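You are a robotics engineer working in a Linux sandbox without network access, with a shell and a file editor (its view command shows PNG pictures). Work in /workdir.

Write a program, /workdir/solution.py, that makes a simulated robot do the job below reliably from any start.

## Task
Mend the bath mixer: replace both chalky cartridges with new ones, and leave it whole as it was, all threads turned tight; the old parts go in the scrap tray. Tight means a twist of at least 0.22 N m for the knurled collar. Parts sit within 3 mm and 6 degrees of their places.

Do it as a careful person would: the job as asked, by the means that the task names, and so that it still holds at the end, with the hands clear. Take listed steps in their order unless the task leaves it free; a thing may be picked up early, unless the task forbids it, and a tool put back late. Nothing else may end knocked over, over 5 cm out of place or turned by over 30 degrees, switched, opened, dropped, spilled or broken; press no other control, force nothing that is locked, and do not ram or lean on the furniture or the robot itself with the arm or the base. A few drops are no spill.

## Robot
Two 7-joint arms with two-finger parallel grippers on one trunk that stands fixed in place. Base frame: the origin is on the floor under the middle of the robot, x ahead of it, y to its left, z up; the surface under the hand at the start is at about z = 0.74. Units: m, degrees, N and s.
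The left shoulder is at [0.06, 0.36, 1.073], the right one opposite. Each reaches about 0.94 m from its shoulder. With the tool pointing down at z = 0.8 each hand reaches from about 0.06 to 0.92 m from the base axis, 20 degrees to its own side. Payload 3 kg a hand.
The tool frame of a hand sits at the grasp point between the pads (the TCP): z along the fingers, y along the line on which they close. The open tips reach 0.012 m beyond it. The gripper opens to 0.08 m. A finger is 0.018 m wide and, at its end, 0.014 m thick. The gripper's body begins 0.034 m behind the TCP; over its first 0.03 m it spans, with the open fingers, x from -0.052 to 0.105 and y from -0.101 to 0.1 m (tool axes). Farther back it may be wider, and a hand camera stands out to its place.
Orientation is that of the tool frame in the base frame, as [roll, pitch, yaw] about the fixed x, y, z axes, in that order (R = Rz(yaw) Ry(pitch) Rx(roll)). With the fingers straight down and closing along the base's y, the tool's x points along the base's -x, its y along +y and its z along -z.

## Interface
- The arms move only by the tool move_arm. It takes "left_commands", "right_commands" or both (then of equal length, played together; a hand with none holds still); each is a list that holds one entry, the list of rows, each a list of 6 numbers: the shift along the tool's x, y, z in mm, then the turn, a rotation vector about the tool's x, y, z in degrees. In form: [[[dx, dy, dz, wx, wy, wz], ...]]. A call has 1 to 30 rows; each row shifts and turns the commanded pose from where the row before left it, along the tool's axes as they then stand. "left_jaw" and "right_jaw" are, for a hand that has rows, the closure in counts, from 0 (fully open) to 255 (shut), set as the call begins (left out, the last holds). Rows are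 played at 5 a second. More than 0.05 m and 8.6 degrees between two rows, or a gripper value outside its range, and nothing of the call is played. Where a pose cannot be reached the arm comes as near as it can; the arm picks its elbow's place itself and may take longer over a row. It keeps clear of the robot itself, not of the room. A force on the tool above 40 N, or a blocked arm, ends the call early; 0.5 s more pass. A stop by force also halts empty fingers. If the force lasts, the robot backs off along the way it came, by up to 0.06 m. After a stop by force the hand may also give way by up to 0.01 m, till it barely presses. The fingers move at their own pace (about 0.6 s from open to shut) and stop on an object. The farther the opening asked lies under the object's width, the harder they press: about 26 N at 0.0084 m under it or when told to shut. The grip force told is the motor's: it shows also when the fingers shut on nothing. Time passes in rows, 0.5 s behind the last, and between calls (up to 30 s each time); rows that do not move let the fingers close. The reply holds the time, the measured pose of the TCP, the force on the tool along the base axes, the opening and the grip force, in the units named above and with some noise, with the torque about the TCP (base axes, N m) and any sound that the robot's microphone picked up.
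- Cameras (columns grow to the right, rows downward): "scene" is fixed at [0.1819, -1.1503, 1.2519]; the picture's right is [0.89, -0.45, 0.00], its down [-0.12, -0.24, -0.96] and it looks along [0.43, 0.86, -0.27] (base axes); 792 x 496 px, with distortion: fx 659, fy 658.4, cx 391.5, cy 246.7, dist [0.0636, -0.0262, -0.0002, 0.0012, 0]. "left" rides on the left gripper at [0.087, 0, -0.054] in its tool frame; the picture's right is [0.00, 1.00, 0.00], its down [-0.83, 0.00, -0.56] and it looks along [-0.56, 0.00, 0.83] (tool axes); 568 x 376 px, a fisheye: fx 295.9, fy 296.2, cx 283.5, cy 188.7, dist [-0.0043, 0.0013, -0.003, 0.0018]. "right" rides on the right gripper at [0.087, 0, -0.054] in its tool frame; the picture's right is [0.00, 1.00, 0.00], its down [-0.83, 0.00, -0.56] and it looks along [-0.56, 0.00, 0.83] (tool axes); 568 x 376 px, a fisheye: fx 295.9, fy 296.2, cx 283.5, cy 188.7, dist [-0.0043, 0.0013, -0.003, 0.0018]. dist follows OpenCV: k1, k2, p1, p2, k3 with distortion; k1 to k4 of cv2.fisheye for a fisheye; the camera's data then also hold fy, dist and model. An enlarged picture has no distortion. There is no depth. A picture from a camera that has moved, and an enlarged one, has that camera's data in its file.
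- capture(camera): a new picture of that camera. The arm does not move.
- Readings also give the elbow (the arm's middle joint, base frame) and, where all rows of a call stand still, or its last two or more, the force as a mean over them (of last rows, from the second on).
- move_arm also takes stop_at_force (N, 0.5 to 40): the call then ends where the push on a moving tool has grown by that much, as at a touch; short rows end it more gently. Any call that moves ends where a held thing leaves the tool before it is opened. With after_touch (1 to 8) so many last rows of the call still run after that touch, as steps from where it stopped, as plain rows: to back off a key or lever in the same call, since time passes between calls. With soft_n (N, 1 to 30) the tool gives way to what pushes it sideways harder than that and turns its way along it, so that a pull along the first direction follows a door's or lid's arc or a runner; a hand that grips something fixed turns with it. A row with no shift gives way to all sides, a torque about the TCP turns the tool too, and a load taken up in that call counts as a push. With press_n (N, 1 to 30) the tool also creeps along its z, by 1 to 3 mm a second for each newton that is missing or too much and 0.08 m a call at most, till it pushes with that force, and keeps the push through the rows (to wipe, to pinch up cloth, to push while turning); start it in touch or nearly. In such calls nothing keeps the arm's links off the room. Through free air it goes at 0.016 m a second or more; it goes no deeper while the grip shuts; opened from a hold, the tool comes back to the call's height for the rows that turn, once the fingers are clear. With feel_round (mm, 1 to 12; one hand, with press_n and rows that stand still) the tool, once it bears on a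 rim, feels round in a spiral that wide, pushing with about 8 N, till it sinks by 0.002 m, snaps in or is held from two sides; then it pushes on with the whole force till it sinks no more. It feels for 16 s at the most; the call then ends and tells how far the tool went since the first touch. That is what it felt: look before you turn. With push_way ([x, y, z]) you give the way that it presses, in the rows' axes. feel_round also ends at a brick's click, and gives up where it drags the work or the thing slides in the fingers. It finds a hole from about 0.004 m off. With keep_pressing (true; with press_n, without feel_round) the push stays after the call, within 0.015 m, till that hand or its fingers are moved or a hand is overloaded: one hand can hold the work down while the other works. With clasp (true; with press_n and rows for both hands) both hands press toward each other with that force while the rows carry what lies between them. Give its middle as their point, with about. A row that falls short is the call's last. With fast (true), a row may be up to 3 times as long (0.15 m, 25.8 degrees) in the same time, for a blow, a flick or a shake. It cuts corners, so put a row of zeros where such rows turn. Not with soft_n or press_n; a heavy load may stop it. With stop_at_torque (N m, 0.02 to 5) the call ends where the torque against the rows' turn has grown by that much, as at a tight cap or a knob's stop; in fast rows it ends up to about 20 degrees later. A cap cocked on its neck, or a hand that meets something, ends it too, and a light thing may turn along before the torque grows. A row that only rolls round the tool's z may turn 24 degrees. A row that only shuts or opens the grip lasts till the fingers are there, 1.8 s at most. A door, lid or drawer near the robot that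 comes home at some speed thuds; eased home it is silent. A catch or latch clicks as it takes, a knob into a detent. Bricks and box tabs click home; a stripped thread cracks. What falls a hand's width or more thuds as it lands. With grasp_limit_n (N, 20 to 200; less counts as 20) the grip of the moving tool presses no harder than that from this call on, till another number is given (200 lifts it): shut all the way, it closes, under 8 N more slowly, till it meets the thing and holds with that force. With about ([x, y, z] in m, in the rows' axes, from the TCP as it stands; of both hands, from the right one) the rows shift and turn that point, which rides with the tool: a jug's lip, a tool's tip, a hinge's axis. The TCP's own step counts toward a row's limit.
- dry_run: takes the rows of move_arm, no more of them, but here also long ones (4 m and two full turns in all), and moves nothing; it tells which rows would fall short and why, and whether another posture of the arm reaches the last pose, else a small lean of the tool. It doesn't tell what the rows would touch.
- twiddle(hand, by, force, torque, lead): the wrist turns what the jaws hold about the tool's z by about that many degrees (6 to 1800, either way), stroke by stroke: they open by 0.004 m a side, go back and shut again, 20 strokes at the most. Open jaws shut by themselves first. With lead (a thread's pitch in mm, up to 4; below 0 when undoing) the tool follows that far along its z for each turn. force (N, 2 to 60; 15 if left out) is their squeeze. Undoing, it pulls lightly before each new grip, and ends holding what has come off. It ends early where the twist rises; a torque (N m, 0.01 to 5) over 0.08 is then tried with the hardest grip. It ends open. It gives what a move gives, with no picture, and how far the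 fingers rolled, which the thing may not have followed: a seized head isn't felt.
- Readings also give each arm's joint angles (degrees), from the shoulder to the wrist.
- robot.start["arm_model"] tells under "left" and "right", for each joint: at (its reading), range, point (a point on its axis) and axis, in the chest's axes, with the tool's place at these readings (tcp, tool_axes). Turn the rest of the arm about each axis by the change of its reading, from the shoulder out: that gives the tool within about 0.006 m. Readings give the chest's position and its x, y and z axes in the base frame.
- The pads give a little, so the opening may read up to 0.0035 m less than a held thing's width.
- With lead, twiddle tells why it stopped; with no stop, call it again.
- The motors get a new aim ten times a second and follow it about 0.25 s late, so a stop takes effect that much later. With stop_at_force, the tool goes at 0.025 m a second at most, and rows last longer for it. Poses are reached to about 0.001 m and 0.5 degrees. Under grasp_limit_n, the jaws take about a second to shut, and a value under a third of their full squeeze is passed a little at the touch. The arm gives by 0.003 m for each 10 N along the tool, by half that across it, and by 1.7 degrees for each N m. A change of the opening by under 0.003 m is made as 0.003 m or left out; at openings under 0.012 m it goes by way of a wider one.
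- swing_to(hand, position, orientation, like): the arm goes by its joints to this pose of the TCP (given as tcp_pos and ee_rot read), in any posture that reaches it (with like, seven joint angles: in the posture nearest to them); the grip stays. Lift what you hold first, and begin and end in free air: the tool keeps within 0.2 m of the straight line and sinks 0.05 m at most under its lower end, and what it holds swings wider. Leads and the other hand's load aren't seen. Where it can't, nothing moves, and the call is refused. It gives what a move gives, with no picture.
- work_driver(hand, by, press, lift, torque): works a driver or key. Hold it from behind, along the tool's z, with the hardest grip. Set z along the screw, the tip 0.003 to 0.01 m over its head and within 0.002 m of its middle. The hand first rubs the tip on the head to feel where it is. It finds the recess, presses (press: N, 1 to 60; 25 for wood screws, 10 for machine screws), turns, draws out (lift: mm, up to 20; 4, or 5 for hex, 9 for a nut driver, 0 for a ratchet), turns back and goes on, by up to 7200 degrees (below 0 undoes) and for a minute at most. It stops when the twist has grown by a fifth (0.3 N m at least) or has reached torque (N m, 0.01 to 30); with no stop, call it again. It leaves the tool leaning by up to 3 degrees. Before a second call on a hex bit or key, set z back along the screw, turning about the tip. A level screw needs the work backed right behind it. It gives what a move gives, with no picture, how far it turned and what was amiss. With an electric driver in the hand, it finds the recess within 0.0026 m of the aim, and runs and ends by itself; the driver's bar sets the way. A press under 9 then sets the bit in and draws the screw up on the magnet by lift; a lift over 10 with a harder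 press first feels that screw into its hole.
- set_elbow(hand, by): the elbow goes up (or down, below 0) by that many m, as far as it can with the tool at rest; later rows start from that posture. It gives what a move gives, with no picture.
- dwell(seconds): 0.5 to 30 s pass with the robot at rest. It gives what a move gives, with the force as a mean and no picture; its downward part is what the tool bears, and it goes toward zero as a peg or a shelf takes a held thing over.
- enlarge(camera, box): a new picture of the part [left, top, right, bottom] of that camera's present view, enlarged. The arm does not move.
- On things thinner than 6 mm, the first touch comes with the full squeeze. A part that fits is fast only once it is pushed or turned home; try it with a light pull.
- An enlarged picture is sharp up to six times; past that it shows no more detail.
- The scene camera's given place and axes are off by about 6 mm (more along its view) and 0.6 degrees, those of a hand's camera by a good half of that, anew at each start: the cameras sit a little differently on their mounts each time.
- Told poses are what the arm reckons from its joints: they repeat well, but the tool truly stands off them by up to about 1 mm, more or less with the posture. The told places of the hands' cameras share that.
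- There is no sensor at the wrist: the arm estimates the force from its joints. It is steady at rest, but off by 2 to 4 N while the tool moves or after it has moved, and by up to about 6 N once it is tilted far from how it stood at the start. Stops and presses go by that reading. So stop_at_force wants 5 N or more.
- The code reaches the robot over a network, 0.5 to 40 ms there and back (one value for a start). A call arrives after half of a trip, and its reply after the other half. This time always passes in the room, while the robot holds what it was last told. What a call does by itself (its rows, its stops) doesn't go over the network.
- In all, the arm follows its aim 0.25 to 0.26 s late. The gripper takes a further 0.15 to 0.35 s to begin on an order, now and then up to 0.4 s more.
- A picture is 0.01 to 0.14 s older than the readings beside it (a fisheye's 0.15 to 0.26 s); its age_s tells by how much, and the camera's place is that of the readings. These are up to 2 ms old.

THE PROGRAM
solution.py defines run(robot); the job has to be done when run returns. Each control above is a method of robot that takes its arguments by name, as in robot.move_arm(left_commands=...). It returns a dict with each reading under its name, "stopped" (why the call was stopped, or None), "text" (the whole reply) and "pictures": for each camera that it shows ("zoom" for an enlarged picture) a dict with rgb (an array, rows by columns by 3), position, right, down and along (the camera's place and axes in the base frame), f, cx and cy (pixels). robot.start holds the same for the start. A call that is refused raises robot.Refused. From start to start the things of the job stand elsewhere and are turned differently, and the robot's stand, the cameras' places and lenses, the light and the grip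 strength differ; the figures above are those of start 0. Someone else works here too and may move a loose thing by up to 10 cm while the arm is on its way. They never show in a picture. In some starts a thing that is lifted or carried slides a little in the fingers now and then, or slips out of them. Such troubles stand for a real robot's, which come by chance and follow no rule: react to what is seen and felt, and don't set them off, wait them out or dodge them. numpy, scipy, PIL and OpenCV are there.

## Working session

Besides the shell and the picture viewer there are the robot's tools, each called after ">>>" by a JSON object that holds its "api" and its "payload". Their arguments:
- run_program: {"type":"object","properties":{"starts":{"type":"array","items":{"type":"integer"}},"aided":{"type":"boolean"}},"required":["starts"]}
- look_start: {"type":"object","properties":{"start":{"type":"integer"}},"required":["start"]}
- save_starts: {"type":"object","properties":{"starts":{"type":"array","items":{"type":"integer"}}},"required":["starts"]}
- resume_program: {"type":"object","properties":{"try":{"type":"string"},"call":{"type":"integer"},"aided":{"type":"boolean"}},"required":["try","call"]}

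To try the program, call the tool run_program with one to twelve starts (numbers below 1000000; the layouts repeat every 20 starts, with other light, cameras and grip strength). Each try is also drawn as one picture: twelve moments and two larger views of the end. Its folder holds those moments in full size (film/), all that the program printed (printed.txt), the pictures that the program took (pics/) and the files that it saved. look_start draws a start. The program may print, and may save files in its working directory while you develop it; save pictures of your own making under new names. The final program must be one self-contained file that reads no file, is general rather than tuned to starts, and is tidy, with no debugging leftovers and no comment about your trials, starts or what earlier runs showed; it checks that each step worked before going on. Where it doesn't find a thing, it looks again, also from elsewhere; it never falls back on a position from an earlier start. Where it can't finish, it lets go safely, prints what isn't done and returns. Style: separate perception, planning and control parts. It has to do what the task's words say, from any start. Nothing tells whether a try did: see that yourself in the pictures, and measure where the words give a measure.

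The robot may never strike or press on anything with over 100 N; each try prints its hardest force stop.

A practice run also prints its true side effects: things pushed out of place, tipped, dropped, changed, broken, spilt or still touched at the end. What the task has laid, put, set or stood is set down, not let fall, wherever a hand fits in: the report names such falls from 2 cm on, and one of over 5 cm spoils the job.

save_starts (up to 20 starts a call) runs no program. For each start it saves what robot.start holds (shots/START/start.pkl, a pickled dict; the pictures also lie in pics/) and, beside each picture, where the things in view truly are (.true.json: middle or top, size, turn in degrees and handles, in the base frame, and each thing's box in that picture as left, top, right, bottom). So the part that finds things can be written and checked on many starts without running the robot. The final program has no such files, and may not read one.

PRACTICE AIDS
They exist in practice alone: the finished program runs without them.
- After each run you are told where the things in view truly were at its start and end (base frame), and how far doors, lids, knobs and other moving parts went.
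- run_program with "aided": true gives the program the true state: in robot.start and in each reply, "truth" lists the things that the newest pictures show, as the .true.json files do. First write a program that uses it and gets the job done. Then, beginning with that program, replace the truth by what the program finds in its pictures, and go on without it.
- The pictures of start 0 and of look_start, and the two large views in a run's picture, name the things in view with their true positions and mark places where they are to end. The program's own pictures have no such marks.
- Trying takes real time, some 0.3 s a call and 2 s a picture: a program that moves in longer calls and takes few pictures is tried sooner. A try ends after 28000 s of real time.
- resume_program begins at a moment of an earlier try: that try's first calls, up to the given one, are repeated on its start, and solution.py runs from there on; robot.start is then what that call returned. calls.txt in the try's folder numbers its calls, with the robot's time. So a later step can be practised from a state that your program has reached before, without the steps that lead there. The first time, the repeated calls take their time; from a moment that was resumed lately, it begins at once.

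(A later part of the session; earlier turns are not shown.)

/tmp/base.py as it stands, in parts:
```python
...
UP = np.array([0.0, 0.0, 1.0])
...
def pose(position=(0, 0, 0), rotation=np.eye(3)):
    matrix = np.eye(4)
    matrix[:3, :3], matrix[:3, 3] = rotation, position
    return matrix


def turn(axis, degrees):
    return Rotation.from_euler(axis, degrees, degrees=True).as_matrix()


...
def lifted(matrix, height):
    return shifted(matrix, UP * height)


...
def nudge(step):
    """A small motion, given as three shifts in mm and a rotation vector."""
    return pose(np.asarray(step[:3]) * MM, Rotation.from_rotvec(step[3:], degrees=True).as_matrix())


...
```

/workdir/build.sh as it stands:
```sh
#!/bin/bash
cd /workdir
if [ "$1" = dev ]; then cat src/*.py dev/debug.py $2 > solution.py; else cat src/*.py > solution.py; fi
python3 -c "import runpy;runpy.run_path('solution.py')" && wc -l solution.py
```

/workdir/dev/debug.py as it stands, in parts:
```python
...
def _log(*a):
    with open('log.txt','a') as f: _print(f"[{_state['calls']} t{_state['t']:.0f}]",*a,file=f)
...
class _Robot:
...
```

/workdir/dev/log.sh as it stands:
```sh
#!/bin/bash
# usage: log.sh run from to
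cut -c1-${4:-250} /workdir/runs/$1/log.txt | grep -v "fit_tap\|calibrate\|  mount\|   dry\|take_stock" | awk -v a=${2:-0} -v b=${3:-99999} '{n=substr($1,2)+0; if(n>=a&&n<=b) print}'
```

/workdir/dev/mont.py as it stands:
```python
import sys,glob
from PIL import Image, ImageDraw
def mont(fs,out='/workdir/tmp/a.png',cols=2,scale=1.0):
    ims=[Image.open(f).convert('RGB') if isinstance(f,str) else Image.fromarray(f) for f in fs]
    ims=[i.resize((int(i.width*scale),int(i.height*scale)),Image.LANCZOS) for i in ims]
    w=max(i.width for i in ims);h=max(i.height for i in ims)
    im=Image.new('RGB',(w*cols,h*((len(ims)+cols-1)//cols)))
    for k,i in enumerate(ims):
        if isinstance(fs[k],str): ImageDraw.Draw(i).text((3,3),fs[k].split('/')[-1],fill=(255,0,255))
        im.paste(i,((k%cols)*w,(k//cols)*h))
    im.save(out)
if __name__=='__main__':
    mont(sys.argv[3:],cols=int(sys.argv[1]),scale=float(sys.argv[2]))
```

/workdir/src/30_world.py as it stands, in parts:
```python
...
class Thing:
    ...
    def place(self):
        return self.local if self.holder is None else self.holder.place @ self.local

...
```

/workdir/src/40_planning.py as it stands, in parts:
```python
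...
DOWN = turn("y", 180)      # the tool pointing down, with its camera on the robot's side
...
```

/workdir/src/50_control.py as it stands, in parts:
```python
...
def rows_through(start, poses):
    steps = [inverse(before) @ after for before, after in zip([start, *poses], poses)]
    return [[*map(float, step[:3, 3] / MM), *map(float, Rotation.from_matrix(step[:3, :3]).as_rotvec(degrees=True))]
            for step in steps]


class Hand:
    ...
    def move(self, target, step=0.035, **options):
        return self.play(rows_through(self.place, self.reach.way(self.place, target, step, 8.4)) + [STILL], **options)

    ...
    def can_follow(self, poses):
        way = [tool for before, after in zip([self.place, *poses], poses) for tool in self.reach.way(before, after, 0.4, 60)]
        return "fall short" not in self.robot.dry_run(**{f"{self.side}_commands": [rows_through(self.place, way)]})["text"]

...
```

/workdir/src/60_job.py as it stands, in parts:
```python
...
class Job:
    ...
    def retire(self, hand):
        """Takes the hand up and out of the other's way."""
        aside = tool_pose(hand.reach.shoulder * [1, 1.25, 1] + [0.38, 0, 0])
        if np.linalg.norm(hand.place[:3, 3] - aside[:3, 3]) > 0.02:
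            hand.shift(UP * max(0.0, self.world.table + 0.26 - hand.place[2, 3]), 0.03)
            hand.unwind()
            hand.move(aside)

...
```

```bash
cd /workdir && python3 dev/mont.py 3 0.8 runs/021_start8/fit075.jpg runs/021_start9/fit159.jpg runs/021_start11/fit061.jpg runs/021_start11/fit108.jpg runs/021_start11/fit078.jpg runs/021_start9/fit126.jpg; dev/log.sh 021_start11 243 275 200; dev/log.sh 021_start11 440 520 200 | head -70
```

```text
[243 t731]    move_arm right {} p [0.5905, -0.1124, 0.9237] [-179.4, 0.2, -52.1] F [-1.1, -0.2, -0.3] T [-0.03, 0.15, 0.02] w 0.0 g 23.8 STOP ['heard: thud', 'stopped in row 9 (right hand): the held t
[243 t731] PRINT Trying again, as the cold collar slipped out.
[243 t731] find_again ['cold collar']
[248 t736]   fit79 recognise scrap tray sup 0.63 [ 0.6029 -0.2213  0.738 ] tilt 0.4 yaw 62 moved [ 4.1 -3.4 -2. ] err [ 2.  -0.3 -1.5] 1.1s
[249 t736]   fit80 recognise cold collar sup 0.48 [ 0.5921 -0.1214  0.7398] tilt 0.5 yaw -0 moved [-2.3 -0.5 -0.2] err [ 1.1  0.7 -0.7] 0.6s
[249 t736]    lost [] strays [] leaflet True
[249 t736] plan ['old cold cartridge']
[250 t736]    -> right [ 0.6802 -0.0543  0.843 ] yaw 0 lean 0 0.0425 direct
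[250 t736] pick ['old cold cartridge']
[253 t743]   fit82 check_on_tap old cold cartridge sup 0.78 [ 0.6801 -0.054   0.8008] tilt 0.4 yaw -0 moved [-0.   0.   0.3] err [-0.1  1.   0.8] 0.6s
[255 t750]    move_arm right {'stop_at_force': 9} p [0.6796, -0.0537, 0.8427] [-179.9, -0.1, 180.0] F [-1.5, -0.4, 0.2] T [0.02, -0.07, 0.36] w 0.0415 g 0.0  []
[259 t756]   fit83 check_grip old cold cartridge sup 0.72 [ 0.6808 -0.0535  0.8395] tilt 0.5 yaw -0 moved [-0.   0.8 -0.3] err [-0.5  0.4  0.5] 0.6s
[264 t762]    lost [] strays [] leaflet True
[265 t762]   fit84 check scrap tray sup 0.90 [ 0.6019 -0.2203  0.7392] tilt 0.5 yaw 63 moved [-1.   1.  -0.8] err [ 0.9  0.6 -0.3] 0.5s
[265 t762] stand ['right', 'old cold cartridge', 'scrap tray']
[267 t766]   fit85 check_grip old cold cartridge sup 0.73 [ 0.592  -0.2418  0.7742] tilt 0.3 yaw -0 moved [ 0.2  0.  -0. ] err [-0.1  1.2  0.2] 0.6s
[274 t775]   fit86 check_grip old cold cartridge sup 0.72 [ 0.5924 -0.2426  0.7455] tilt 0.2 yaw -0 moved [0.2 0.3 0.2] err [0.5 1.4 0.5] 0.5s
[274 t775] release ['right', 'old cold cartridge', 'scrap tray']
[448 t1039]    move_arm right {} p [0.6795, -0.055, 0.8404] [179.5, 0.0, 179.5] F [-0.4, -1.1, 0.2] T [0.0, -0.01, 0.19] w 0.0173 g 32.2 STOP ['stops so far: 1, the hardest at 40 N', 'stopped in row 3
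[448 t1039] release ['right', 'new cartridge', 'cold tap']
[449 t1041]    move_arm right {'right_jaw': 123} p [0.6795, -0.055, 0.8404] [179.5, 0.0, 179.5] F [-1.0, -0.5, 1.1] T [-0.15, 0.04, 0.21] w 0.0413 g 0.1  ['stops so far: 1, the hardest at 40 N']
[450 t1043]    move_arm right {} p [0.6798, -0.0554, 0.8704] [179.5, 0.0, 179.5] F [-0.4, 0.4, 0.3] T [0.03, 0.15, 0.16] w 0.0413 g 0.1  ['stops so far: 1, the hardest at 40 N']
[451 t1044]    move_arm right {'right_jaw': 77} p [0.6802, -0.0546, 0.9] [179.5, 0.0, 179.5] F [0.2, -0.3, 0.2] T [0.08, 0.07, 0.16] w 0.0563 g 0.1  ['stops so far: 1, the hardest at 40 N']
[452 t1044]   fit115 check_on_tap new cartridge sup 0.84 [ 0.6807 -0.054   0.801 ] tilt 0.4 yaw 0 moved [ 0.3  0.1 -0. ] err [0.5 0.8 1. ] 0.8s
[452 t1044] plan ['new cartridge']
[453 t1048]    move_arm right {} p [0.6793, -0.0549, 0.9999] [179.5, 0.0, 179.6] F [-1.1, -0.3, 1.0] T [0.09, -0.05, 0.05] w 0.0563 g 0.1  ['stops so far: 1, the hardest at 40 N']
[454 t1052]    move_arm right {} p [0.4404, -0.4496, 1.0742] [180.0, 0.1, 179.8] F [-1.5, -0.3, 1.0] T [0.21, -0.02, 0.2] w 0.0563 g 0.0  ['stops so far: 1, the hardest at 40 N']
[455 t1052]    -> left [0.56   0.2604 0.7825] yaw -0 lean 0 0.0425 direct
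[455 t1052] pick ['new cartridge']
[456 t1055]    move_arm left {'left_jaw': 0} p [0.5595, 0.2595, 0.9503] [179.8, 0.0, 179.9] F [0.4, 1.3, -1.8] T [-0.17, 0.13, -0.16] w 0.08 g 0.0  ['stops so far: 1, the hardest at 40 N']
[457 t1057]    move_arm left {'left_jaw': 0} p [0.5597, 0.2609, 0.9502] [179.9, 0.1, 179.9] F [-0.3, 1.5, -1.5] T [-0.24, -0.02, -0.13] w 0.08 g 0.0  ['stops so far: 1, the hardest at 40 N']
[458 t1057]    lost [] strays [] leaflet True
[459 t1060]    move_arm left {'left_jaw': 77} p [0.5602, 0.2599, 0.8417] [179.9, 0.0, 179.9] F [-1.1, -0.5, -0.4] T [-0.02, -0.11, -0.05] w 0.056 g 0.1  ['stops so far: 1, the hardest at 40 N']
[460 t1060]   fit116 check new cartridge sup 0.81 [0.5602 0.2609 0.7402] tilt 0.1 yaw 0 moved [0.1 0.5 0.2] err [0.1 1.  0.2] 0.7s
[461 t1062]    move_arm left {'left_jaw': 121} p [0.5595, 0.261, 0.8419] [-179.7, -0.1, 179.9] F [-0.9, -0.7, -0.8] T [-0.02, -0.07, -0.11] w 0.042 g 0.0  ['stops so far: 1, the hardest at 40 N']
[462 t1065]    move_arm left {'stop_at_force': 9} p [0.5609, 0.2608, 0.7836] [179.8, 0.0, -179.6] F [-0.8, 0.0, 0.1] T [-0.12, -0.01, -0.04] w 0.042 g 0.0  ['stops so far: 1, the hardest at 40 N']
[463 t1066]    move_arm left {} p [0.5611, 0.2611, 0.7824] [179.8, 0.0, -179.6] F [-2.3, 0.2, 1.1] T [-0.17, -0.16, -0.03] w 0.042 g 0.1  ['stops so far: 1, the hardest at 40 N']
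[464 t1068]    move_arm left {} p [0.5594, 0.2607, 0.7824] [179.8, 0.0, -179.6] F [0.7, -0.2, -0.1] T [-0.12, 0.12, -0.07] w 0.042 g 0.1  ['stops so far: 1, the hardest at 40 N']
[465 t1069]    move_arm left {} p [0.5594, 0.2607, 0.7824] [179.8, 0.0, -179.6] F [0.5, -0.1, -0.2] T [-0.12, 0.11, -0.04] w 0.042 g 0.1  ['stops so far: 1, the hardest at 40 N']
[466 t1070]    move_arm left {} p [0.561, 0.2611, 0.7825] [179.8, 0.0, -179.6] F [-0.3, 1.5, -0.9] T [-0.32, -0.01, -0.08] w 0.042 g 0.1  ['stops so far: 1, the hardest at 40 N']
[467 t1071]    move_arm left {} p [0.561, 0.2611, 0.7825] [179.8, 0.0, -179.6] F [-0.3, 1.5, -0.7] T [-0.34, -0.04, -0.07] w 0.042 g 0.0  ['stops so far: 1, the hardest at 40 N']
[468 t1073]    move_arm left {'left_jaw': 255} p [0.5601, 0.2611, 0.7823] [179.8, 0.0, -179.6] F [1.5, -0.2, -0.3] T [-0.12, 0.11, -0.07] w 0.0173 g 32.1  ['stops so far: 1, the hardest at 40 N']
[469 t1075]    move_arm left {} p [0.5609, 0.2609, 0.8022] [179.8, 0.0, -179.6] F [-0.3, 0.6, -1.9] T [-0.2, -0.08, -0.13] w 0.0173 g 31.8  ['stops so far: 1, the hardest at 40 N']
[470 t1075]   fit117 check_grip new cartridge sup 0.76 [0.5607 0.261  0.7607] tilt 1.0 yaw 0 moved [-0.3  0.3  0.8] err [0.5 0.6 0.7] 0.6s
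[471 t1075] fit_on ['left', 'new cartridge', 'hot tap']
[472 t1078]    move_arm left {} p [0.5599, 0.2614, 0.9407] [179.8, 0.0, -179.6] F [0.3, -0.2, -0.5] T [-0.02, 0.08, -0.09] w 0.0173 g 31.4  ['stops so far: 1, the hardest at 40 N']
[473 t1080]    move_arm left {} p [0.6803, 0.0948, 0.9416] [179.3, -0.1, -180.0] F [0.0, 0.7, -2.0] T [-0.26, 0.05, -0.12] w 0.0173 g 32.0  ['stops so far: 1, the hardest at 40 N']
[474 t1082]    move_arm left {} p [0.6807, 0.0958, 0.8908] [178.7, -0.6, 179.7] F [-0.4, 0.3, -0.2] T [-0.13, -0.03, 0.0] w 0.0173 g 31.8  ['stops so far: 1, the hardest at 40 N']
[475 t1082]   fit118 check_grip new cartridge sup 0.77 [0.6806 0.0967 0.8492] tilt 0.3 yaw -1 moved [ 0.5 -0.  -0.2] err [0.7 0.6 1.2] 0.5s
[476 t1084]    move_arm left {} p [0.6808, 0.0958, 0.8712] [178.7, -0.6, 179.7] F [-1.2, 1.2, -1.5] T [-0.12, -0.1, 0.08] w 0.0173 g 31.8  ['stops so far: 1, the hardest at 40 N']
[477 t1086]    move_arm left {} p [0.681, 0.0947, 0.871] [179.0, -0.1, -179.8] F [-0.2, 1.3, -1.1] T [-0.15, 0.05, 0.09] w 0.0173 g 31.7  ['stops so far: 1, the hardest at 40 N']
[478 t1086]   fit120 check_grip new cartridge sup 0.77 [0.6811 0.0955 0.8295] tilt 0.1 yaw -0 moved [-0.1  0.2  0.1] err [0.1 0.5 0.5] 0.5s
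[479 t1088]    move_arm left {} p [0.6805, 0.0952, 0.871] [179.0, -0.1, -179.8] F [-0.2, 0.1, -1.4] T [-0.07, -0.09, 0.06] w 0.0173 g 32.3  ['stops so far: 1, the hardest at 40 N']
[480 t1089]    move_arm left {} p [0.6807, 0.0952, 0.8692] [179.0, -0.1, -179.8] F [0.0, 0.0, -2.1] T [-0.08, -0.02, 0.04] w 0.0173 g 31.5  ['stops so far: 1, the hardest at 40 N']
[481 t1090]    move_arm left {} p [0.6806, 0.0953, 0.8673] [179.0, -0.1, -179.8] F [-0.8, -0.3, -2.5] T [-0.03, -0.07, 0.01] w 0.0173 g 31.8  ['stops so far: 1, the hardest at 40 N']
[482 t1092]    move_arm left {} p [0.6808, 0.0954, 0.8656] [179.0, -0.1, -179.8] F [-1.9, 1.9, -2.8] T [-0.24, -0.15, 0.02] w 0.0173 g 31.9  ['stops so far: 1, the hardest at 40 N']
[483 t1093]    move_arm left {} p [0.681, 0.0954, 0.8635] [179.0, -0.1, -179.8] F [-2.2, 2.3, -1.3] T [-0.26, -0.16, 0.05] w 0.0173 g 32.4  ['stops so far: 1, the hardest at 40 N']
[484 t1094]    move_arm left {} p [0.681, 0.0954, 0.8633] [179.0, -0.1, -179.8] F [-3.2, 3.1, 3.5] T [-0.24, -0.14, 0.06] w 0.0173 g 32.0  ['stops so far: 1, the hardest at 40 N']
[485 t1096]    move_arm left {} p [0.6808, 0.0953, 0.8632] [179.0, 0.1, -179.8] F [-0.5, 2.6, 5.8] T [-0.3, -0.05, 0.06] w 0.0173 g 32.2  ['stops so far: 1, the hardest at 40 N']
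[486 t1097]    move_arm left {} p [0.6808, 0.0952, 0.8626] [179.1, 0.1, -179.8] F [-1.0, 1.7, 8.1] T [-0.17, -0.07, 0.06] w 0.0173 g 32.0  ['stops so far: 1, the hardest at 40 N']
[487 t1098]    move_arm left {} p [0.6807, 0.095, 0.8606] [179.1, 0.1, -179.8] F [0.0, 0.5, 9.3] T [-0.03, 0.02, 0.03] w 0.0173 g 32.2  ['stops so far: 1, the hardest at 40 N']
[488 t1100]    move_arm left {} p [0.6809, 0.095, 0.8589] [179.2, 0.1, -179.8] F [-0.2, -1.7, 9.3] T [0.06, 0.08, 0.01] w 0.0173 g 31.9  ['stops so far: 1, the hardest at 40 N']
[489 t1101]    move_arm left {} p [0.681, 0.0949, 0.8588] [179.0, -0.1, -179.8] F [0.0, -1.2, -3.0] T [0.07, -0.01, 0.01] w 0.0173 g 32.5  ['stops so far: 1, the hardest at 40 N']
[490 t1102]    move_arm left {} p [0.681, 0.0949, 0.8588] [179.0, -0.1, -179.8] F [-0.4, -0.8, 1.9] T [0.1, 0.03, 0.03] w 0.0173 g 32.0  ['stops so far: 1, the hardest at 40 N']
[491 t1104]    move_arm left {} p [0.681, 0.0949, 0.8588] [178.9, -0.1, -179.8] F [-1.1, -0.2, 5.9] T [0.13, 0.07, 0.05] w 0.0173 g 31.6  ['stops so far: 1, the hardest at 40 N']
[492 t1105]    move_arm left {} p [0.681, 0.0949, 0.8588] [179.1, 0.0, -179.9] F [0.0, -2.3, 9.1] T [0.08, 0.07, 0.0] w 0.0173 g 32.1  ['stops so far: 1, the hardest at 40 N']
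[493 t1106]    move_arm left {} p [0.681, 0.0949, 0.8588] [179.2, 0.0, -179.9] F [-1.2, -1.5, 13.2] T [0.07, 0.06, 0.0] w 0.0173 g 31.8  ['stops so far: 1, the hardest at 40 N']
[494 t1108]    move_arm left {} p [0.6812, 0.0948, 0.8585] [179.2, 0.1, -179.8] F [-1.3, -1.3, 16.5] T [0.11, 0.06, 0.01] w 0.0173 g 31.7  ['stops so far: 1, the hardest at 40 N']
[495 t1109]    move_arm left {} p [0.681, 0.095, 0.8568] [179.2, 0.3, -179.8] F [1.1, -3.1, 16.8] T [0.11, 0.07, 0.03] w 0.0173 g 31.5  ['stops so far: 1, the hardest at 40 N']
[496 t1110]    move_arm left {} p [0.6808, 0.0954, 0.8549] [179.2, 0.3, -179.8] F [0.5, -2.1, 17.0] T [0.01, 0.02, 0.03] w 0.0173 g 31.6  ['stops so far: 1, the hardest at 40 N']
[497 t1111]    move_arm left {} p [0.6808, 0.0956, 0.8531] [179.2, 0.3, -179.8] F [1.1, -1.9, 17.6] T [-0.01, 0.04, 0.02] w 0.0173 g 31.8  ['stops so far: 1, the hardest at 40 N']
[498 t1113]    move_arm left {} p [0.6798, 0.0956, 0.8507] [179.3, 0.3, -179.8] F [0.3, -2.4, 19.5] T [-0.03, -0.05, 0.01] w 0.0173 g 32.1  ['stops so far: 1, the hardest at 40 N']
[499 t1114]    move_arm left {} p [0.6798, 0.0959, 0.8493] [179.3, 0.3, -179.9] F [-0.8, -2.6, 19.7] T [-0.14, -0.14, 0.0] w 0.0173 g 31.9  ['stops so far: 1, the hardest at 40 N']
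[500 t1115]    move_arm left {} p [0.6804, 0.0957, 0.8469] [179.2, 0.3, -179.8] F [-1.1, -1.1, 16.8] T [-0.15, -0.22, 0.01] w 0.0173 g 32.3  ['stops so far: 1, the hardest at 40 N']
[501 t1117]    move_arm left {} p [0.6805, 0.0955, 0.8449] [179.3, 0.3, -179.8] F [-0.4, -1.9, 17.3] T [-0.07, -0.11, 0.04] w 0.0173 g 31.6  ['stops so far: 1, the hardest at 40 N']
[502 t1118]    move_arm left {} p [0.6804, 0.0957, 0.8432] [179.3, 0.3, -179.8] F [0.1, -1.9, 17.0] T [-0.04, -0.02, 0.07] w 0.0173 g 31.7  ['stops so far: 1, the hardest at 40 N']
[503 t1119]    move_arm left {} p [0.6806, 0.0956, 0.8412] [179.2, 0.3, -179.8] F [-0.1, -0.9, 16.9] T [-0.15, -0.06, 0.04] w 0.0173 g 32.0  ['stops so far: 1, the hardest at 40 N']
[504 t1120]    move_arm left {} p [0.6806, 0.0956, 0.841] [179.3, 0.3, -179.8] F [-1.4, -0.2, 20.3] T [-0.15, -0.02, 0.04] w 0.0173 g 32.1  ['stops so far: 1, the hardest at 40 N']
[505 t1122]    move_arm left {} p [0.6807, 0.0956, 0.8405] [179.4, 0.3, -179.8] F [-1.8, 1.1, 24.2] T [-0.24, 0.04, 0.04] w 0.0173 g 31.7  ['stops so far: 1, the hardest at 40 N']
[506 t1124]    move_arm left {} p [0.6809, 0.0956, 0.8405] [179.3, 0.0, -179.9] F [-1.4, -1.6, 0.1] T [-0.32, -0.08, 0.04] w 0.0173 g 32.2  ['stops so far: 1, the hardest at 40 N']
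[506 t1124] release ['left', 'new cartridge', 'hot tap']
[507 t1126]    move_arm left {'left_jaw': 123} p [0.6814, 0.0964, 0.8407] [179.1, -0.5, -179.9] F [0.1, -1.1, -0.7] T [-0.01, 0.0, 0.0] w 0.0413 g 0.0  ['stops so far: 1, the hardest at 40 N']
[508 t1128]    move_arm left {} p [0.6809, 0.0959, 0.8709] [179.0, -0.5, -179.9] F [0.3, 0.0, -0.6] T [-0.03, 0.11, -0.03] w 0.0413 g 0.0  ['stops so far: 1, the hardest at 40 N']
[509 t1129]    move_arm left {'left_jaw': 77} p [0.6805, 0.0958, 0.9009] [179.1, -0.3, -179.9] F [-1.3, -0.6, -1.6] T [0.01, -0.11, -0.14] w 0.0563 g 0.0  ['stops so far: 1, the hardest at 40 N']
[510 t1129]   fit123 check_on_tap new cartridge sup 0.77 [0.6806 0.0967 0.8007] tilt 0.3 yaw -0 moved [ 0.1  0.3 -0.1] err [0.6 0.5 0.7] 0.7s
[510 t1129] plan ['cold collar']
[511 t1134]    move_arm left {} p [0.6799, 0.0955, 1.0002] [179.1, -0.3, -179.9] F [-0.9, -1.8, -0.5] T [0.13, -0.06, -0.11] w 0.0563 g 0.0  ['stops so far: 1, the hardest at 40 N']
[512 t1138]    move_arm left {} p [0.4394, 0.4502, 1.0733] [-179.9, 0.0, -180.0] F [2.6, 0.5, -0.7] T [-0.14, 0.14, -0.05] w 0.0563 g 0.1  ['stops so far: 1, the hardest at 40 N']
```

View /workdir/tmp/a.png

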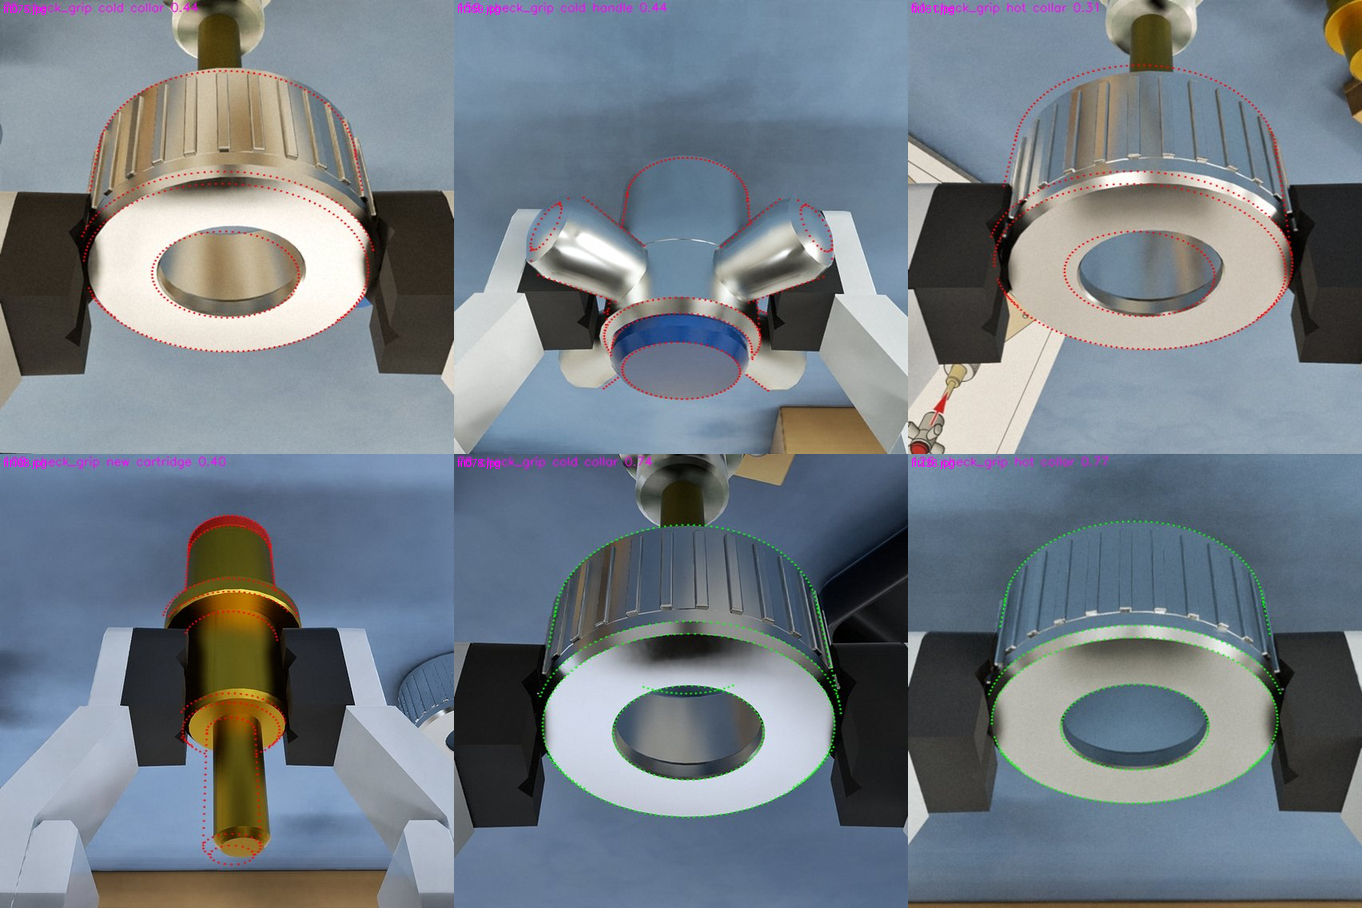

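```bash
cd /workdir && grep "cold collar sup" runs/021_start11/log.txt | tail -12 | cut -c1-170; grep "hot handle sup" runs/021_start7/log.txt | tail -3| cut -c1-170; grep "cold handle sup" runs/021_start17/log.txt | tail -3| cut -c1-170;  grep "cartridge sup" runs/021_start8/log.txt | tail -4| cut -c1-170; grep "cold collar sup" runs/021_start17/log.txt | tail -22 | head -12| cut -c1-170; dev/log.sh 021_start11 436 448 150 | tail -5
```

```text
[219 t624]   fit73 check_on_tap cold collar sup 0.81 [ 0.6798 -0.0543  0.8161] tilt 0.3 yaw -0 moved [-0.1  0.   2.1] err [-0.2  0.7  0.6] 0.5s
[227 t669]   fit75 check_on_tap cold collar sup 0.81 [ 0.6796 -0.0544  0.8181] tilt 0.3 yaw -0 moved [-0.2 -0.   2. ] err [-0.3  0.6  0.6] 0.5s
[234 t714]   fit77 check_on_tap cold collar sup 0.81 [ 0.6801 -0.0544  0.8182] tilt 0.2 yaw -0 moved [-0.2 -0.   0. ] err [0.1 0.6 0.7] 0.4s
[240 t726]   fit78 check_grip cold collar sup 0.74 [ 0.6804 -0.0546  0.879 ] tilt 0.2 yaw -0 moved [-0.6 -0.  -0.3] err [-0.6  0.4  0.5] 0.8s
[249 t736]   fit80 recognise cold collar sup 0.48 [ 0.5921 -0.1214  0.7398] tilt 0.5 yaw -0 moved [-2.3 -0.5 -0.2] err [ 1.1  0.7 -0.7] 0.6s
[518 t1146]   fit124 check cold collar sup 0.42 [ 0.5922 -0.1208  0.7397] tilt 0.7 yaw 0 moved [ 0.1  0.6 -0.3] err [ 1.3  1.3 -0.8] 0.8s
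[527 t1153]   fit130 recognise cold collar sup 0.48 [ 0.5919 -0.1222  0.7406] tilt 0.5 yaw -0 moved [-3.  -2.5  0.6] err [ 0.8 -0.2  0.1] 0.6s
[533 t1175]   fit131 check cold collar sup 0.43 [ 0.591  -0.1221  0.7409] tilt 0.3 yaw -0 moved [-0.9  0.2  0.9] err [-0.1 -0.   0.4] 0.8s
[542 t1182]   fit137 recognise cold collar sup 0.45 [ 0.5919 -0.1217  0.7394] tilt 0.6 yaw 0 moved [-2.  -1.8 -0.6] err [ 0.9  0.3 -1.1] 0.6s
[548 t1206]   fit138 check cold collar sup 0.42 [ 0.5918 -0.1211  0.7405] tilt 0.3 yaw -0 moved [-0.2  0.6  0.5] err [ 0.7  0.9 -0. ] 0.8s
[557 t1213]   fit144 recognise cold collar sup 0.45 [ 0.5925 -0.1213  0.7392] tilt 0.7 yaw -0 moved [-1.7 -1.3 -0.8] err [ 1.5  0.8 -1.3] 0.6s
[557 t1213]   fit145 recognise cold collar sup 0.74 [ 0.5924 -0.1216  0.7564] tilt 179.3 yaw -180 moved [-1.8 -1.6 -2.6] err [ 1.5  0.3 -3.1] 1.6s
[116 t250]   fit49 check_grip hot handle sup 0.68 [0.6802 0.196  0.8789] tilt 0.3 yaw 0 moved [0.3 0.2 0.8] err [0.2 0.1 0.4] 0.7s
[129 t263]   fit51 recognise hot handle sup 0.33 [0.465  0.1802 0.7401] tilt 0.2 yaw 76 moved [ 0.8 -0.2  0.1] err [ 1.  -0.8  0.6] 1.0s
[129 t263]   fit52 recognise hot handle sup 0.52 [0.4645 0.1811 0.7713] tilt 179.1 yaw 164 moved [ 0.3  0.8 -1.7] err [ 0.3  0.3 -1.2] 2.8s
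[93 t252]   fit43 check_grip cold handle sup 0.67 [ 0.6807 -0.0546  0.8799] tilt 0.2 yaw -0 moved [-0.1  0.5  0.4] err [0.6 0.4 1.4] 0.7s
[105 t265]   fit44 recognise cold handle sup 0.33 [ 0.4217 -0.2338  0.74  ] tilt 0.2 yaw 38 moved [ 0.  -2.4 -0. ] err [-0.2 -0.8  0.5] 0.9s
[105 t265]   fit45 recognise cold handle sup 0.55 [ 0.4217 -0.2332  0.7705] tilt 179.5 yaw -145 moved [-0.  -1.7 -2.5] err [-0.4 -0.3 -2. ] 2.8s
[336 t936]   fit94 check new cartridge sup 0.83 [0.7876 0.33   0.7401] tilt 0.1 yaw 0 moved [-2.1  4.4  0.1] err [-0.4  1.   0.1] 0.7s
[341 t946]   fit95 check_grip new cartridge sup 0.82 [0.7874 0.3305 0.7609] tilt 0.4 yaw 0 moved [0.1 0.5 0.3] err [ 0.3  1.3 -0.1] 0.7s
[349 t953]   fit97 recognise new cartridge sup 0.16 [0.828  0.2826 0.7402] tilt 0.2 yaw 0 moved [-3.6 13.7  0.2] err  0.6s
[349 t953]   fit98 recognise new cartridge sup 0.72 [0.8226 0.2874 0.7491] tilt 80.8 yaw -49 moved [12.1 -5.  -0.4] err [ 0.5  0.8 -0.7] 4.3s
[199 t572]   fit67 check_on_tap cold collar sup 0.81 [ 0.6801 -0.0546  0.8122] tilt 0.3 yaw -0 moved [ 0.   0.2 -0.4] err [0.2 0.4 0.7] 0.7s
[207 t610]   fit69 check_on_tap cold collar sup 0.81 [ 0.6793 -0.0546  0.815 ] tilt 0.5 yaw -0 moved [-0.2 -0.1  2.1] err [-0.6  0.4  1.5] 0.5s
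[212 t651]   fit71 check_on_tap cold collar sup 0.81 [ 0.6794 -0.0546  0.8171] tilt 0.5 yaw -0 moved [-0.  -0.1  2.1] err [-0.5  0.5  1.6] 0.5s
[218 t694]   fit73 check_on_tap cold collar sup 0.82 [ 0.6793 -0.0547  0.8192] tilt 0.5 yaw -0 moved [-0.1 -0.1  2. ] err [-0.6  0.4  1.7] 0.5s
[230 t730]   fit74 check_grip cold collar sup 0.77 [ 0.6788 -0.0548  0.8788] tilt 0.5 yaw -60 moved [-1.3 -0.4 -0.7] err [-0.2  0.1  1.3] 0.7s
[237 t743]   fit75 check_grip cold collar sup 0.71 [ 0.4802 -0.1193  0.7693] tilt 0.1 yaw 120 moved [ 0.3  0.5 -0.8] err [ 1.2 -0.3  0.8] 0.7s
[244 t752]   fit76 check_grip cold collar sup 0.81 [ 0.4794 -0.1201  0.7415] tilt 0.2 yaw 120 moved [-0.2 -0.2  0.4] err [ 0.4 -0.2  1. ] 0.7s
[248 t758]   fit77 check cold collar sup 0.74 [ 0.4788 -0.1202  0.7402] tilt 0.3 yaw 120 moved [-0.6 -0.   0.2] err [-0.2 -0.2 -0.3] 0.7s
[431 t1049]   fit110 check cold collar sup 0.75 [ 0.4791 -0.1206  0.7403] tilt 0.3 yaw 120 moved [ 0.3 -0.4  0.3] err [ 0.1 -0.5 -0.2] 0.8s
[439 t1063]   fit111 recognise cold collar sup 0.72 [ 0.5014 -0.2181  0.738 ] tilt 0.1 yaw 0 moved [-1.7  1.8 -2. ] err [ 0.4 -1.1 -2.5] 0.5s
[445 t1071]   fit112 check cold collar sup 0.74 [ 0.501  -0.217   0.7406] tilt 0.3 yaw 0 moved [-0.3  1.1  0.6] err [ 0.  -0.   0.1] 0.8s
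[450 t1081]   fit113 check_grip cold collar sup 0.76 [ 0.5011 -0.2169  0.7601] tilt 0.3 yaw -0 moved [ 0.3 -0.5  0.8] err [0.1 0.1 0.6] 0.8s
[448 t1039]    move_arm right {} p [0.6795, -0.055, 0.8404] [179.5, 0.0, 179.5] F [-0.4, -1.1, 0.2] T [0.0, -0.01, 0.19] w 0.0173 g 32.2 STOP ['stops 
[448 t1039] release ['right', 'new cartridge', 'cold tap']
```

```bash
cd /workdir && mkdir -p exp && cat > exp/hand1.py <<'EOF'

def leaned(position, yaw, lean, azimuth):
    axis = np.cross(-UP, turn("z", azimuth)[:, 0])
    return pose(position, nudge([0, 0, 0, *(axis * lean)])[:3, :3] @ turn("z", yaw) @ DOWN)

def run(robot):
    r = _Robot(robot); job = Job(r)
    m = robot.start["arm_model"]["left"]; _log(m["range"], m["at"])
    for h in job.hands: job.retire(h)
    for h, s in zip(job.hands, (-1, 1)):
        _log(h.side, 'easy', h.reach.easy_yaw, h.reach.wrist_back, h.reach.wrist_aside, h.reach.length)
        for x in (0.42, 0.52):
          for lean in (45, 90):
            for az in (60, 90, 115):
                line = ''
                for dy in range(-165, 166, 30):
                    t = leaned((x, 0, 0.91), h.reach.easy_yaw + dy, lean, s * az)
                    way = [tool for a, b in ((h.place, lifted(t, 0.1) @ pose(-UP * 0.06)), (lifted(t, 0.1) @ pose(-UP * 0.06), t)) for tool in h.reach.way(a, b, 0.4, 60)]
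                    txt = robot.dry_run(**{f"{h.side}_commands": [rows_through(h.place, way)]})["text"]
                    line += '.' if 'fall short' in txt else 'O'
                _log(x, lean, az, line)
    L, R = job.hands
    a = leaned((0.47, 0.008, 0.93), -45, 90, -90); b = leaned((0.47, -0.008, 0.93), 45, 90, 90)
    for k in range(4):
        b = leaned((0.47, -0.008, 0.93), 45 + 90 * k, 90, 90)
        if abs(a[:3, 1] @ b[:3, 1]) < 0.2 and R.can_follow([b @ pose(-UP * 0.1)]): break
    _log('k', k)
    _log(L.move(a, opening=0.04), L.place[:3, 3], a[:3, 3])
    _log(R.move(b @ pose(-UP * 0.1), opening=0.064), R.place[:3, 3])
    _log(robot.dry_run(right_commands=[rows_through(R.place, [b])])['text'])
    for d in (0.06, 0.03, 0.015, 0.0, -0.008):
        _log(R.move(b @ pose(-UP * d), step=0.006, stop_at_force=12), R.place[:3, 3], R.force, d)
        robot.capture(camera='right')
    robot.capture(camera='left'); robot.capture(camera='scene')
    _log(robot.dwell(seconds=0.5)['text'])
EOF
./build.sh dev exp/hand1.py
```

```text
1806 solution.py
```

>>> {"api": "run_program", "payload": {"starts": [3], "aided": true}}

```text
start 3: the program ran to its end; ended at 28 s after 309 calls; force stops 0; side effects: none; picture: runs/022_start3/film.png
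truly, at the start (base frame, m): brass cartridge middle [0.714, 0.154, 0.772], turned 75.0 degrees; hot tap handle middle [0.68, 0.045, 0.863], turned -90.0 degrees; brass cartridge middle [0.559, 0.096, 0.772], turned -28.0 degrees; cold tap handle middle [0.68, -0.105, 0.863], turned -90.0 degrees; knurled collar middle [0.68, 0.045, 0.821], turned -90.0 degrees; knurled collar middle [0.68, -0.105, 0.821], turned -90.0 degrees; chalky cartridge middle [0.68, 0.045, 0.832], turned -90.0 degrees; chalky cartridge middle [0.68, -0.105, 0.832], turned -90.0 degrees; scrap tray top [0.563, -0.213, 0.744], turned -70.0 degrees; scrap tray middle [0.563, -0.213, 0.752], turned -70.0 degrees; spares block middle [0.69, 0.24, 0.749], turned -90.0 degrees
truly, at the end (base frame, m): hot tap handle middle [0.68, 0.045, 0.863], turned -90.0 degrees; brass cartridge middle [0.559, 0.096, 0.772], turned -28.0 degrees; cold tap handle middle [0.68, -0.105, 0.863], turned -90.0 degrees; knurled collar middle [0.68, 0.045, 0.821], turned -90.0 degrees; knurled collar middle [0.68, -0.105, 0.821], turned -90.0 degrees; chalky cartridge middle [0.68, -0.105, 0.832], turned -90.0 degrees; scrap tray top [0.563, -0.213, 0.744], turned -70.0 degrees; scrap tray middle [0.563, -0.213, 0.752], turned -70.0 degrees; spares block middle [0.69, 0.24, 0.749], turned -90.0 degrees
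```

```bash
cd /workdir && grep -v "   dry" runs/022_start3/log.txt | cut -c1-260; ls runs/022_start3/pics | tail -8
```

```text
[0 t0] [[-164.0, 164.0], [-99.0, 99.0], [-164.0, 164.0], [6.0, 174.0], [-164.0, 164.0], [-33.0, 179.0], [-209.0, 119.0]] [9.4, -18.52, 7.48, 134.63, 2.63, 63.75, 15.33]
[4 t6] left easy -60.31854084425017 0.20702315000000002 0.08795835249713353 0.7192945800536513
[4 t6] 0.42 45 60 OOOOOOOOOOOO
[4 t6] 0.42 45 90 OOOOOOOOOOOO
[4 t6] 0.42 45 115 OOOOOOOOOOOO
[4 t6] 0.42 90 60 ....OOOOOOOO
[4 t6] 0.42 90 90 ..OOOOOOOOOO
[4 t6] 0.42 90 115 .OOOOOOOOOOO
[4 t6] 0.52 45 60 OOOOOOOOOOOO
[4 t6] 0.52 45 90 OOOOOOOOOOOO
[4 t6] 0.52 45 115 OOOOOOOOOOOO
[4 t6] 0.52 90 60 ....OOOOOOOO
[4 t6] 0.52 90 90 ..OOOOOOOOOO
[4 t6] 0.52 90 115 .OOOOOOOOOOO
[4 t6] right easy 57.88572957793221 0.2069987 0.08797945541914881 0.7193671559276779
[4 t6] 0.42 45 60 OOOOOOOOOOOO
[4 t6] 0.42 45 90 OOOOOOOOOOOO
[4 t6] 0.42 45 115 OOOOOOOOOOOO
[4 t6] 0.42 90 60 OOOOOOOO....
[4 t6] 0.42 90 90 OOOOOOOOOO..
[4 t6] 0.42 90 115 OOOOOOOOOOOO
[4 t6] 0.52 45 60 OOOOOOOOOOOO
[4 t6] 0.52 45 90 OOOOOOOOOOOO
[4 t6] 0.52 45 115 OOOOOOOOOOOO
[4 t6] 0.52 90 60 OOOOOOOO....
[4 t6] 0.52 90 90 OOOOOOOOOO..
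[4 t6] 0.52 90 115 OOOOOOOOOOOO
[5 t6] k 1
[6 t13] None [0.4698 0.0072 0.9298] [0.47  0.008 0.93 ]
[7 t19] None [ 0.4706 -0.1083  0.9292]
[7 t19] every row is in reach
[8 t21]    move_arm right {'stop_at_force': 12} p [0.4701, -0.0677, 0.9298] [-90.1, 45.1, 0.0] F [2.5, 2.6, -2.7] T [0.4, 0.34, -0.2] w 0.0641 g 0.2  []
[8 t21] None [ 0.4701 -0.0677  0.9298] [ 2.5  2.6 -2.7] 0.06
[9 t23]    move_arm right {'stop_at_force': 12} p [0.4701, -0.038, 0.93] [-90.1, 45.1, 0.0] F [1.3, 2.5, -1.6] T [0.24, 0.24, -0.21] w 0.0641 g 0.1  []
[9 t23] None [ 0.4701 -0.038   0.93  ] [ 1.3  2.5 -1.6] 0.03
[10 t25]    move_arm right {'stop_at_force': 12} p [0.4702, -0.0233, 0.9301] [-90.1, 45.1, 0.0] F [2.1, 1.9, -2.3] T [0.31, 0.38, -0.21] w 0.0641 g 0.0  []
[10 t25] None [ 0.4702 -0.0233  0.9301] [ 2.1  1.9 -2.3] 0.015
[11 t26]    move_arm right {'stop_at_force': 12} p [0.47, -0.0081, 0.9295] [-89.7, 44.6, -0.1] F [2.5, 2.2, -1.9] T [0.28, 0.24, -0.22] w 0.0641 g 0.0  []
[11 t26] None [ 0.47   -0.0081  0.9295] [ 2.5  2.2 -1.9] 0.0
[12 t27]    move_arm right {'stop_at_force': 12} p [0.4703, 0.0004, 0.9303] [-90.4, 44.8, 0.0] F [2.0, 2.4, -2.4] T [0.25, 0.3, -0.12] w 0.0641 g 0.1  []
[12 t27] None [0.4703 0.0004 0.9303] [ 2.   2.4 -2.4] -0.008
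[12 t27] t: 28.1
left_tcp_pos: [0.4697, 0.0073, 0.9293]
left_ee_rot: [-90.0, 45.0, -180.0]
left_ft_force: [0.1, 6.3, 4.0]
left_mean force: [0.27, 6.35, 3.93]
left_wrist_torque: [0.04, 0.16, 0.41]
left_gripper_width: 0.04
left_gripper_force: 0.1
left_joint angles: [38.2, 21.6, -17.2, 138.2, 112.8, 87.7, -113.2]
left_elbow: [0.2239, 0.2618, 1.3379]
right_tcp_pos: [0.4703, 0.0003, 0.9303]
right_ee_rot: [-90.3, 44.8, 0.0]
right_ft_force: [2.0, 2.5, -2.5]
right_mean force: [1.98, 2.43, -2.49]
right_wrist_torque: [0.26, 0.3, -0.12]
right_gripper_width: 0.0641
right_gripper_force: 0.1
right_joint angles: [46.6, 22.8, -24.7, 137.8, 115.0, 89.4, -202.0]
right_elbow: [0.2169, -0.2449, 1.335]
chest position: [0.0002, 0.0001, 1.073]
chest axes: [[1.0, 0.0, 0.0], [0.0, 1.0, 0.0], [0.0, 0.0, 1.0]]
308_right.json
308_right.png
310_right.json
310_right.png
311_left.json
311_left.png
312_scene.json
312_scene.png
```

```bash
cd /workdir && python3 dev/mont.py 2 1.0 runs/022_start3/pics/304_right.png runs/022_start3/pics/312_scene.png; ls runs/022_start3/pics | head -30 | tr '\n' ' '
```

```text
000_left.json 000_left.png 000_right.json 000_right.png 000_scene.json 000_scene.png 301_right.json 301_right.png 303_right.json 303_right.png 306_right.json 306_right.png 308_right.json 308_right.png 310_right.json 310_right.png 311_left.json 311_left.png 312_scene.json 312_scene.png Traceback (most recent call last):
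  File "/workdir/dev/mont.py", line 13, in <module>
    mont(sys.argv[3:],cols=int(sys.argv[1]),scale=float(sys.argv[2]))
    ~~~~^^^^^^^^^^^^^^^^^^^^^^^^^^^^^^^^^^^^^^^^^^^^^^^^^^^^^^^^^^^^^
  File "/workdir/dev/mont.py", line 4, in mont
    ims=[Image.open(f).convert('RGB') if isinstance(f,str) else Image.fromarray(f) for f in fs]
         ~~~~~~~~~~^^^
    fp = builtins.open(filename, "rb")
FileNotFoundError: [Errno 2] No such file or directory: 'runs/022_start3/pics/304_right.png'
```

View /workdir/tmp/a.png

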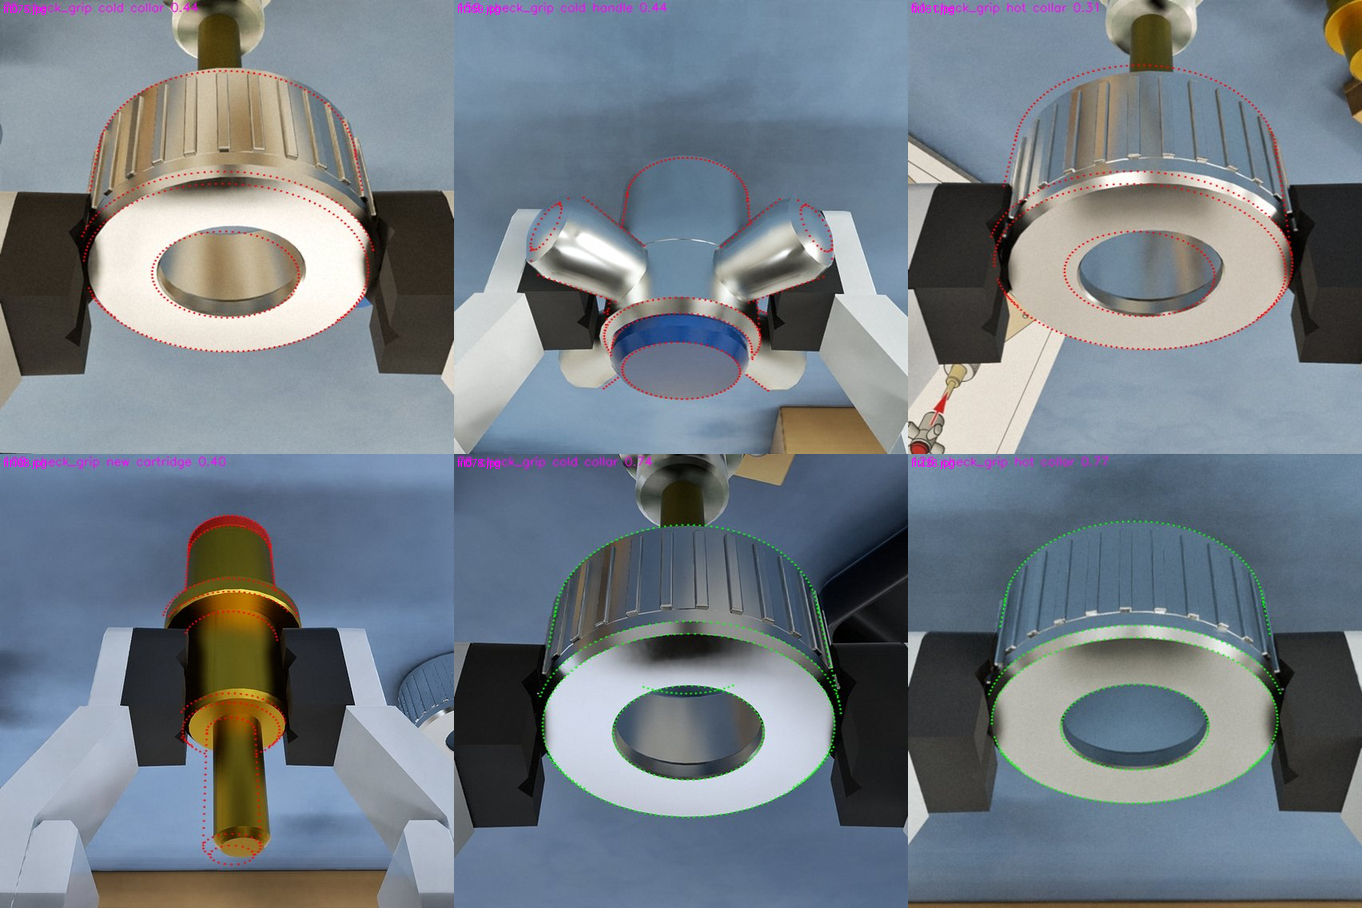

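```bash
cd /workdir && python3 dev/mont.py 2 0.8 runs/022_start3/pics/301_right.png runs/022_start3/pics/312_scene.png
```

```text
(no output)
```

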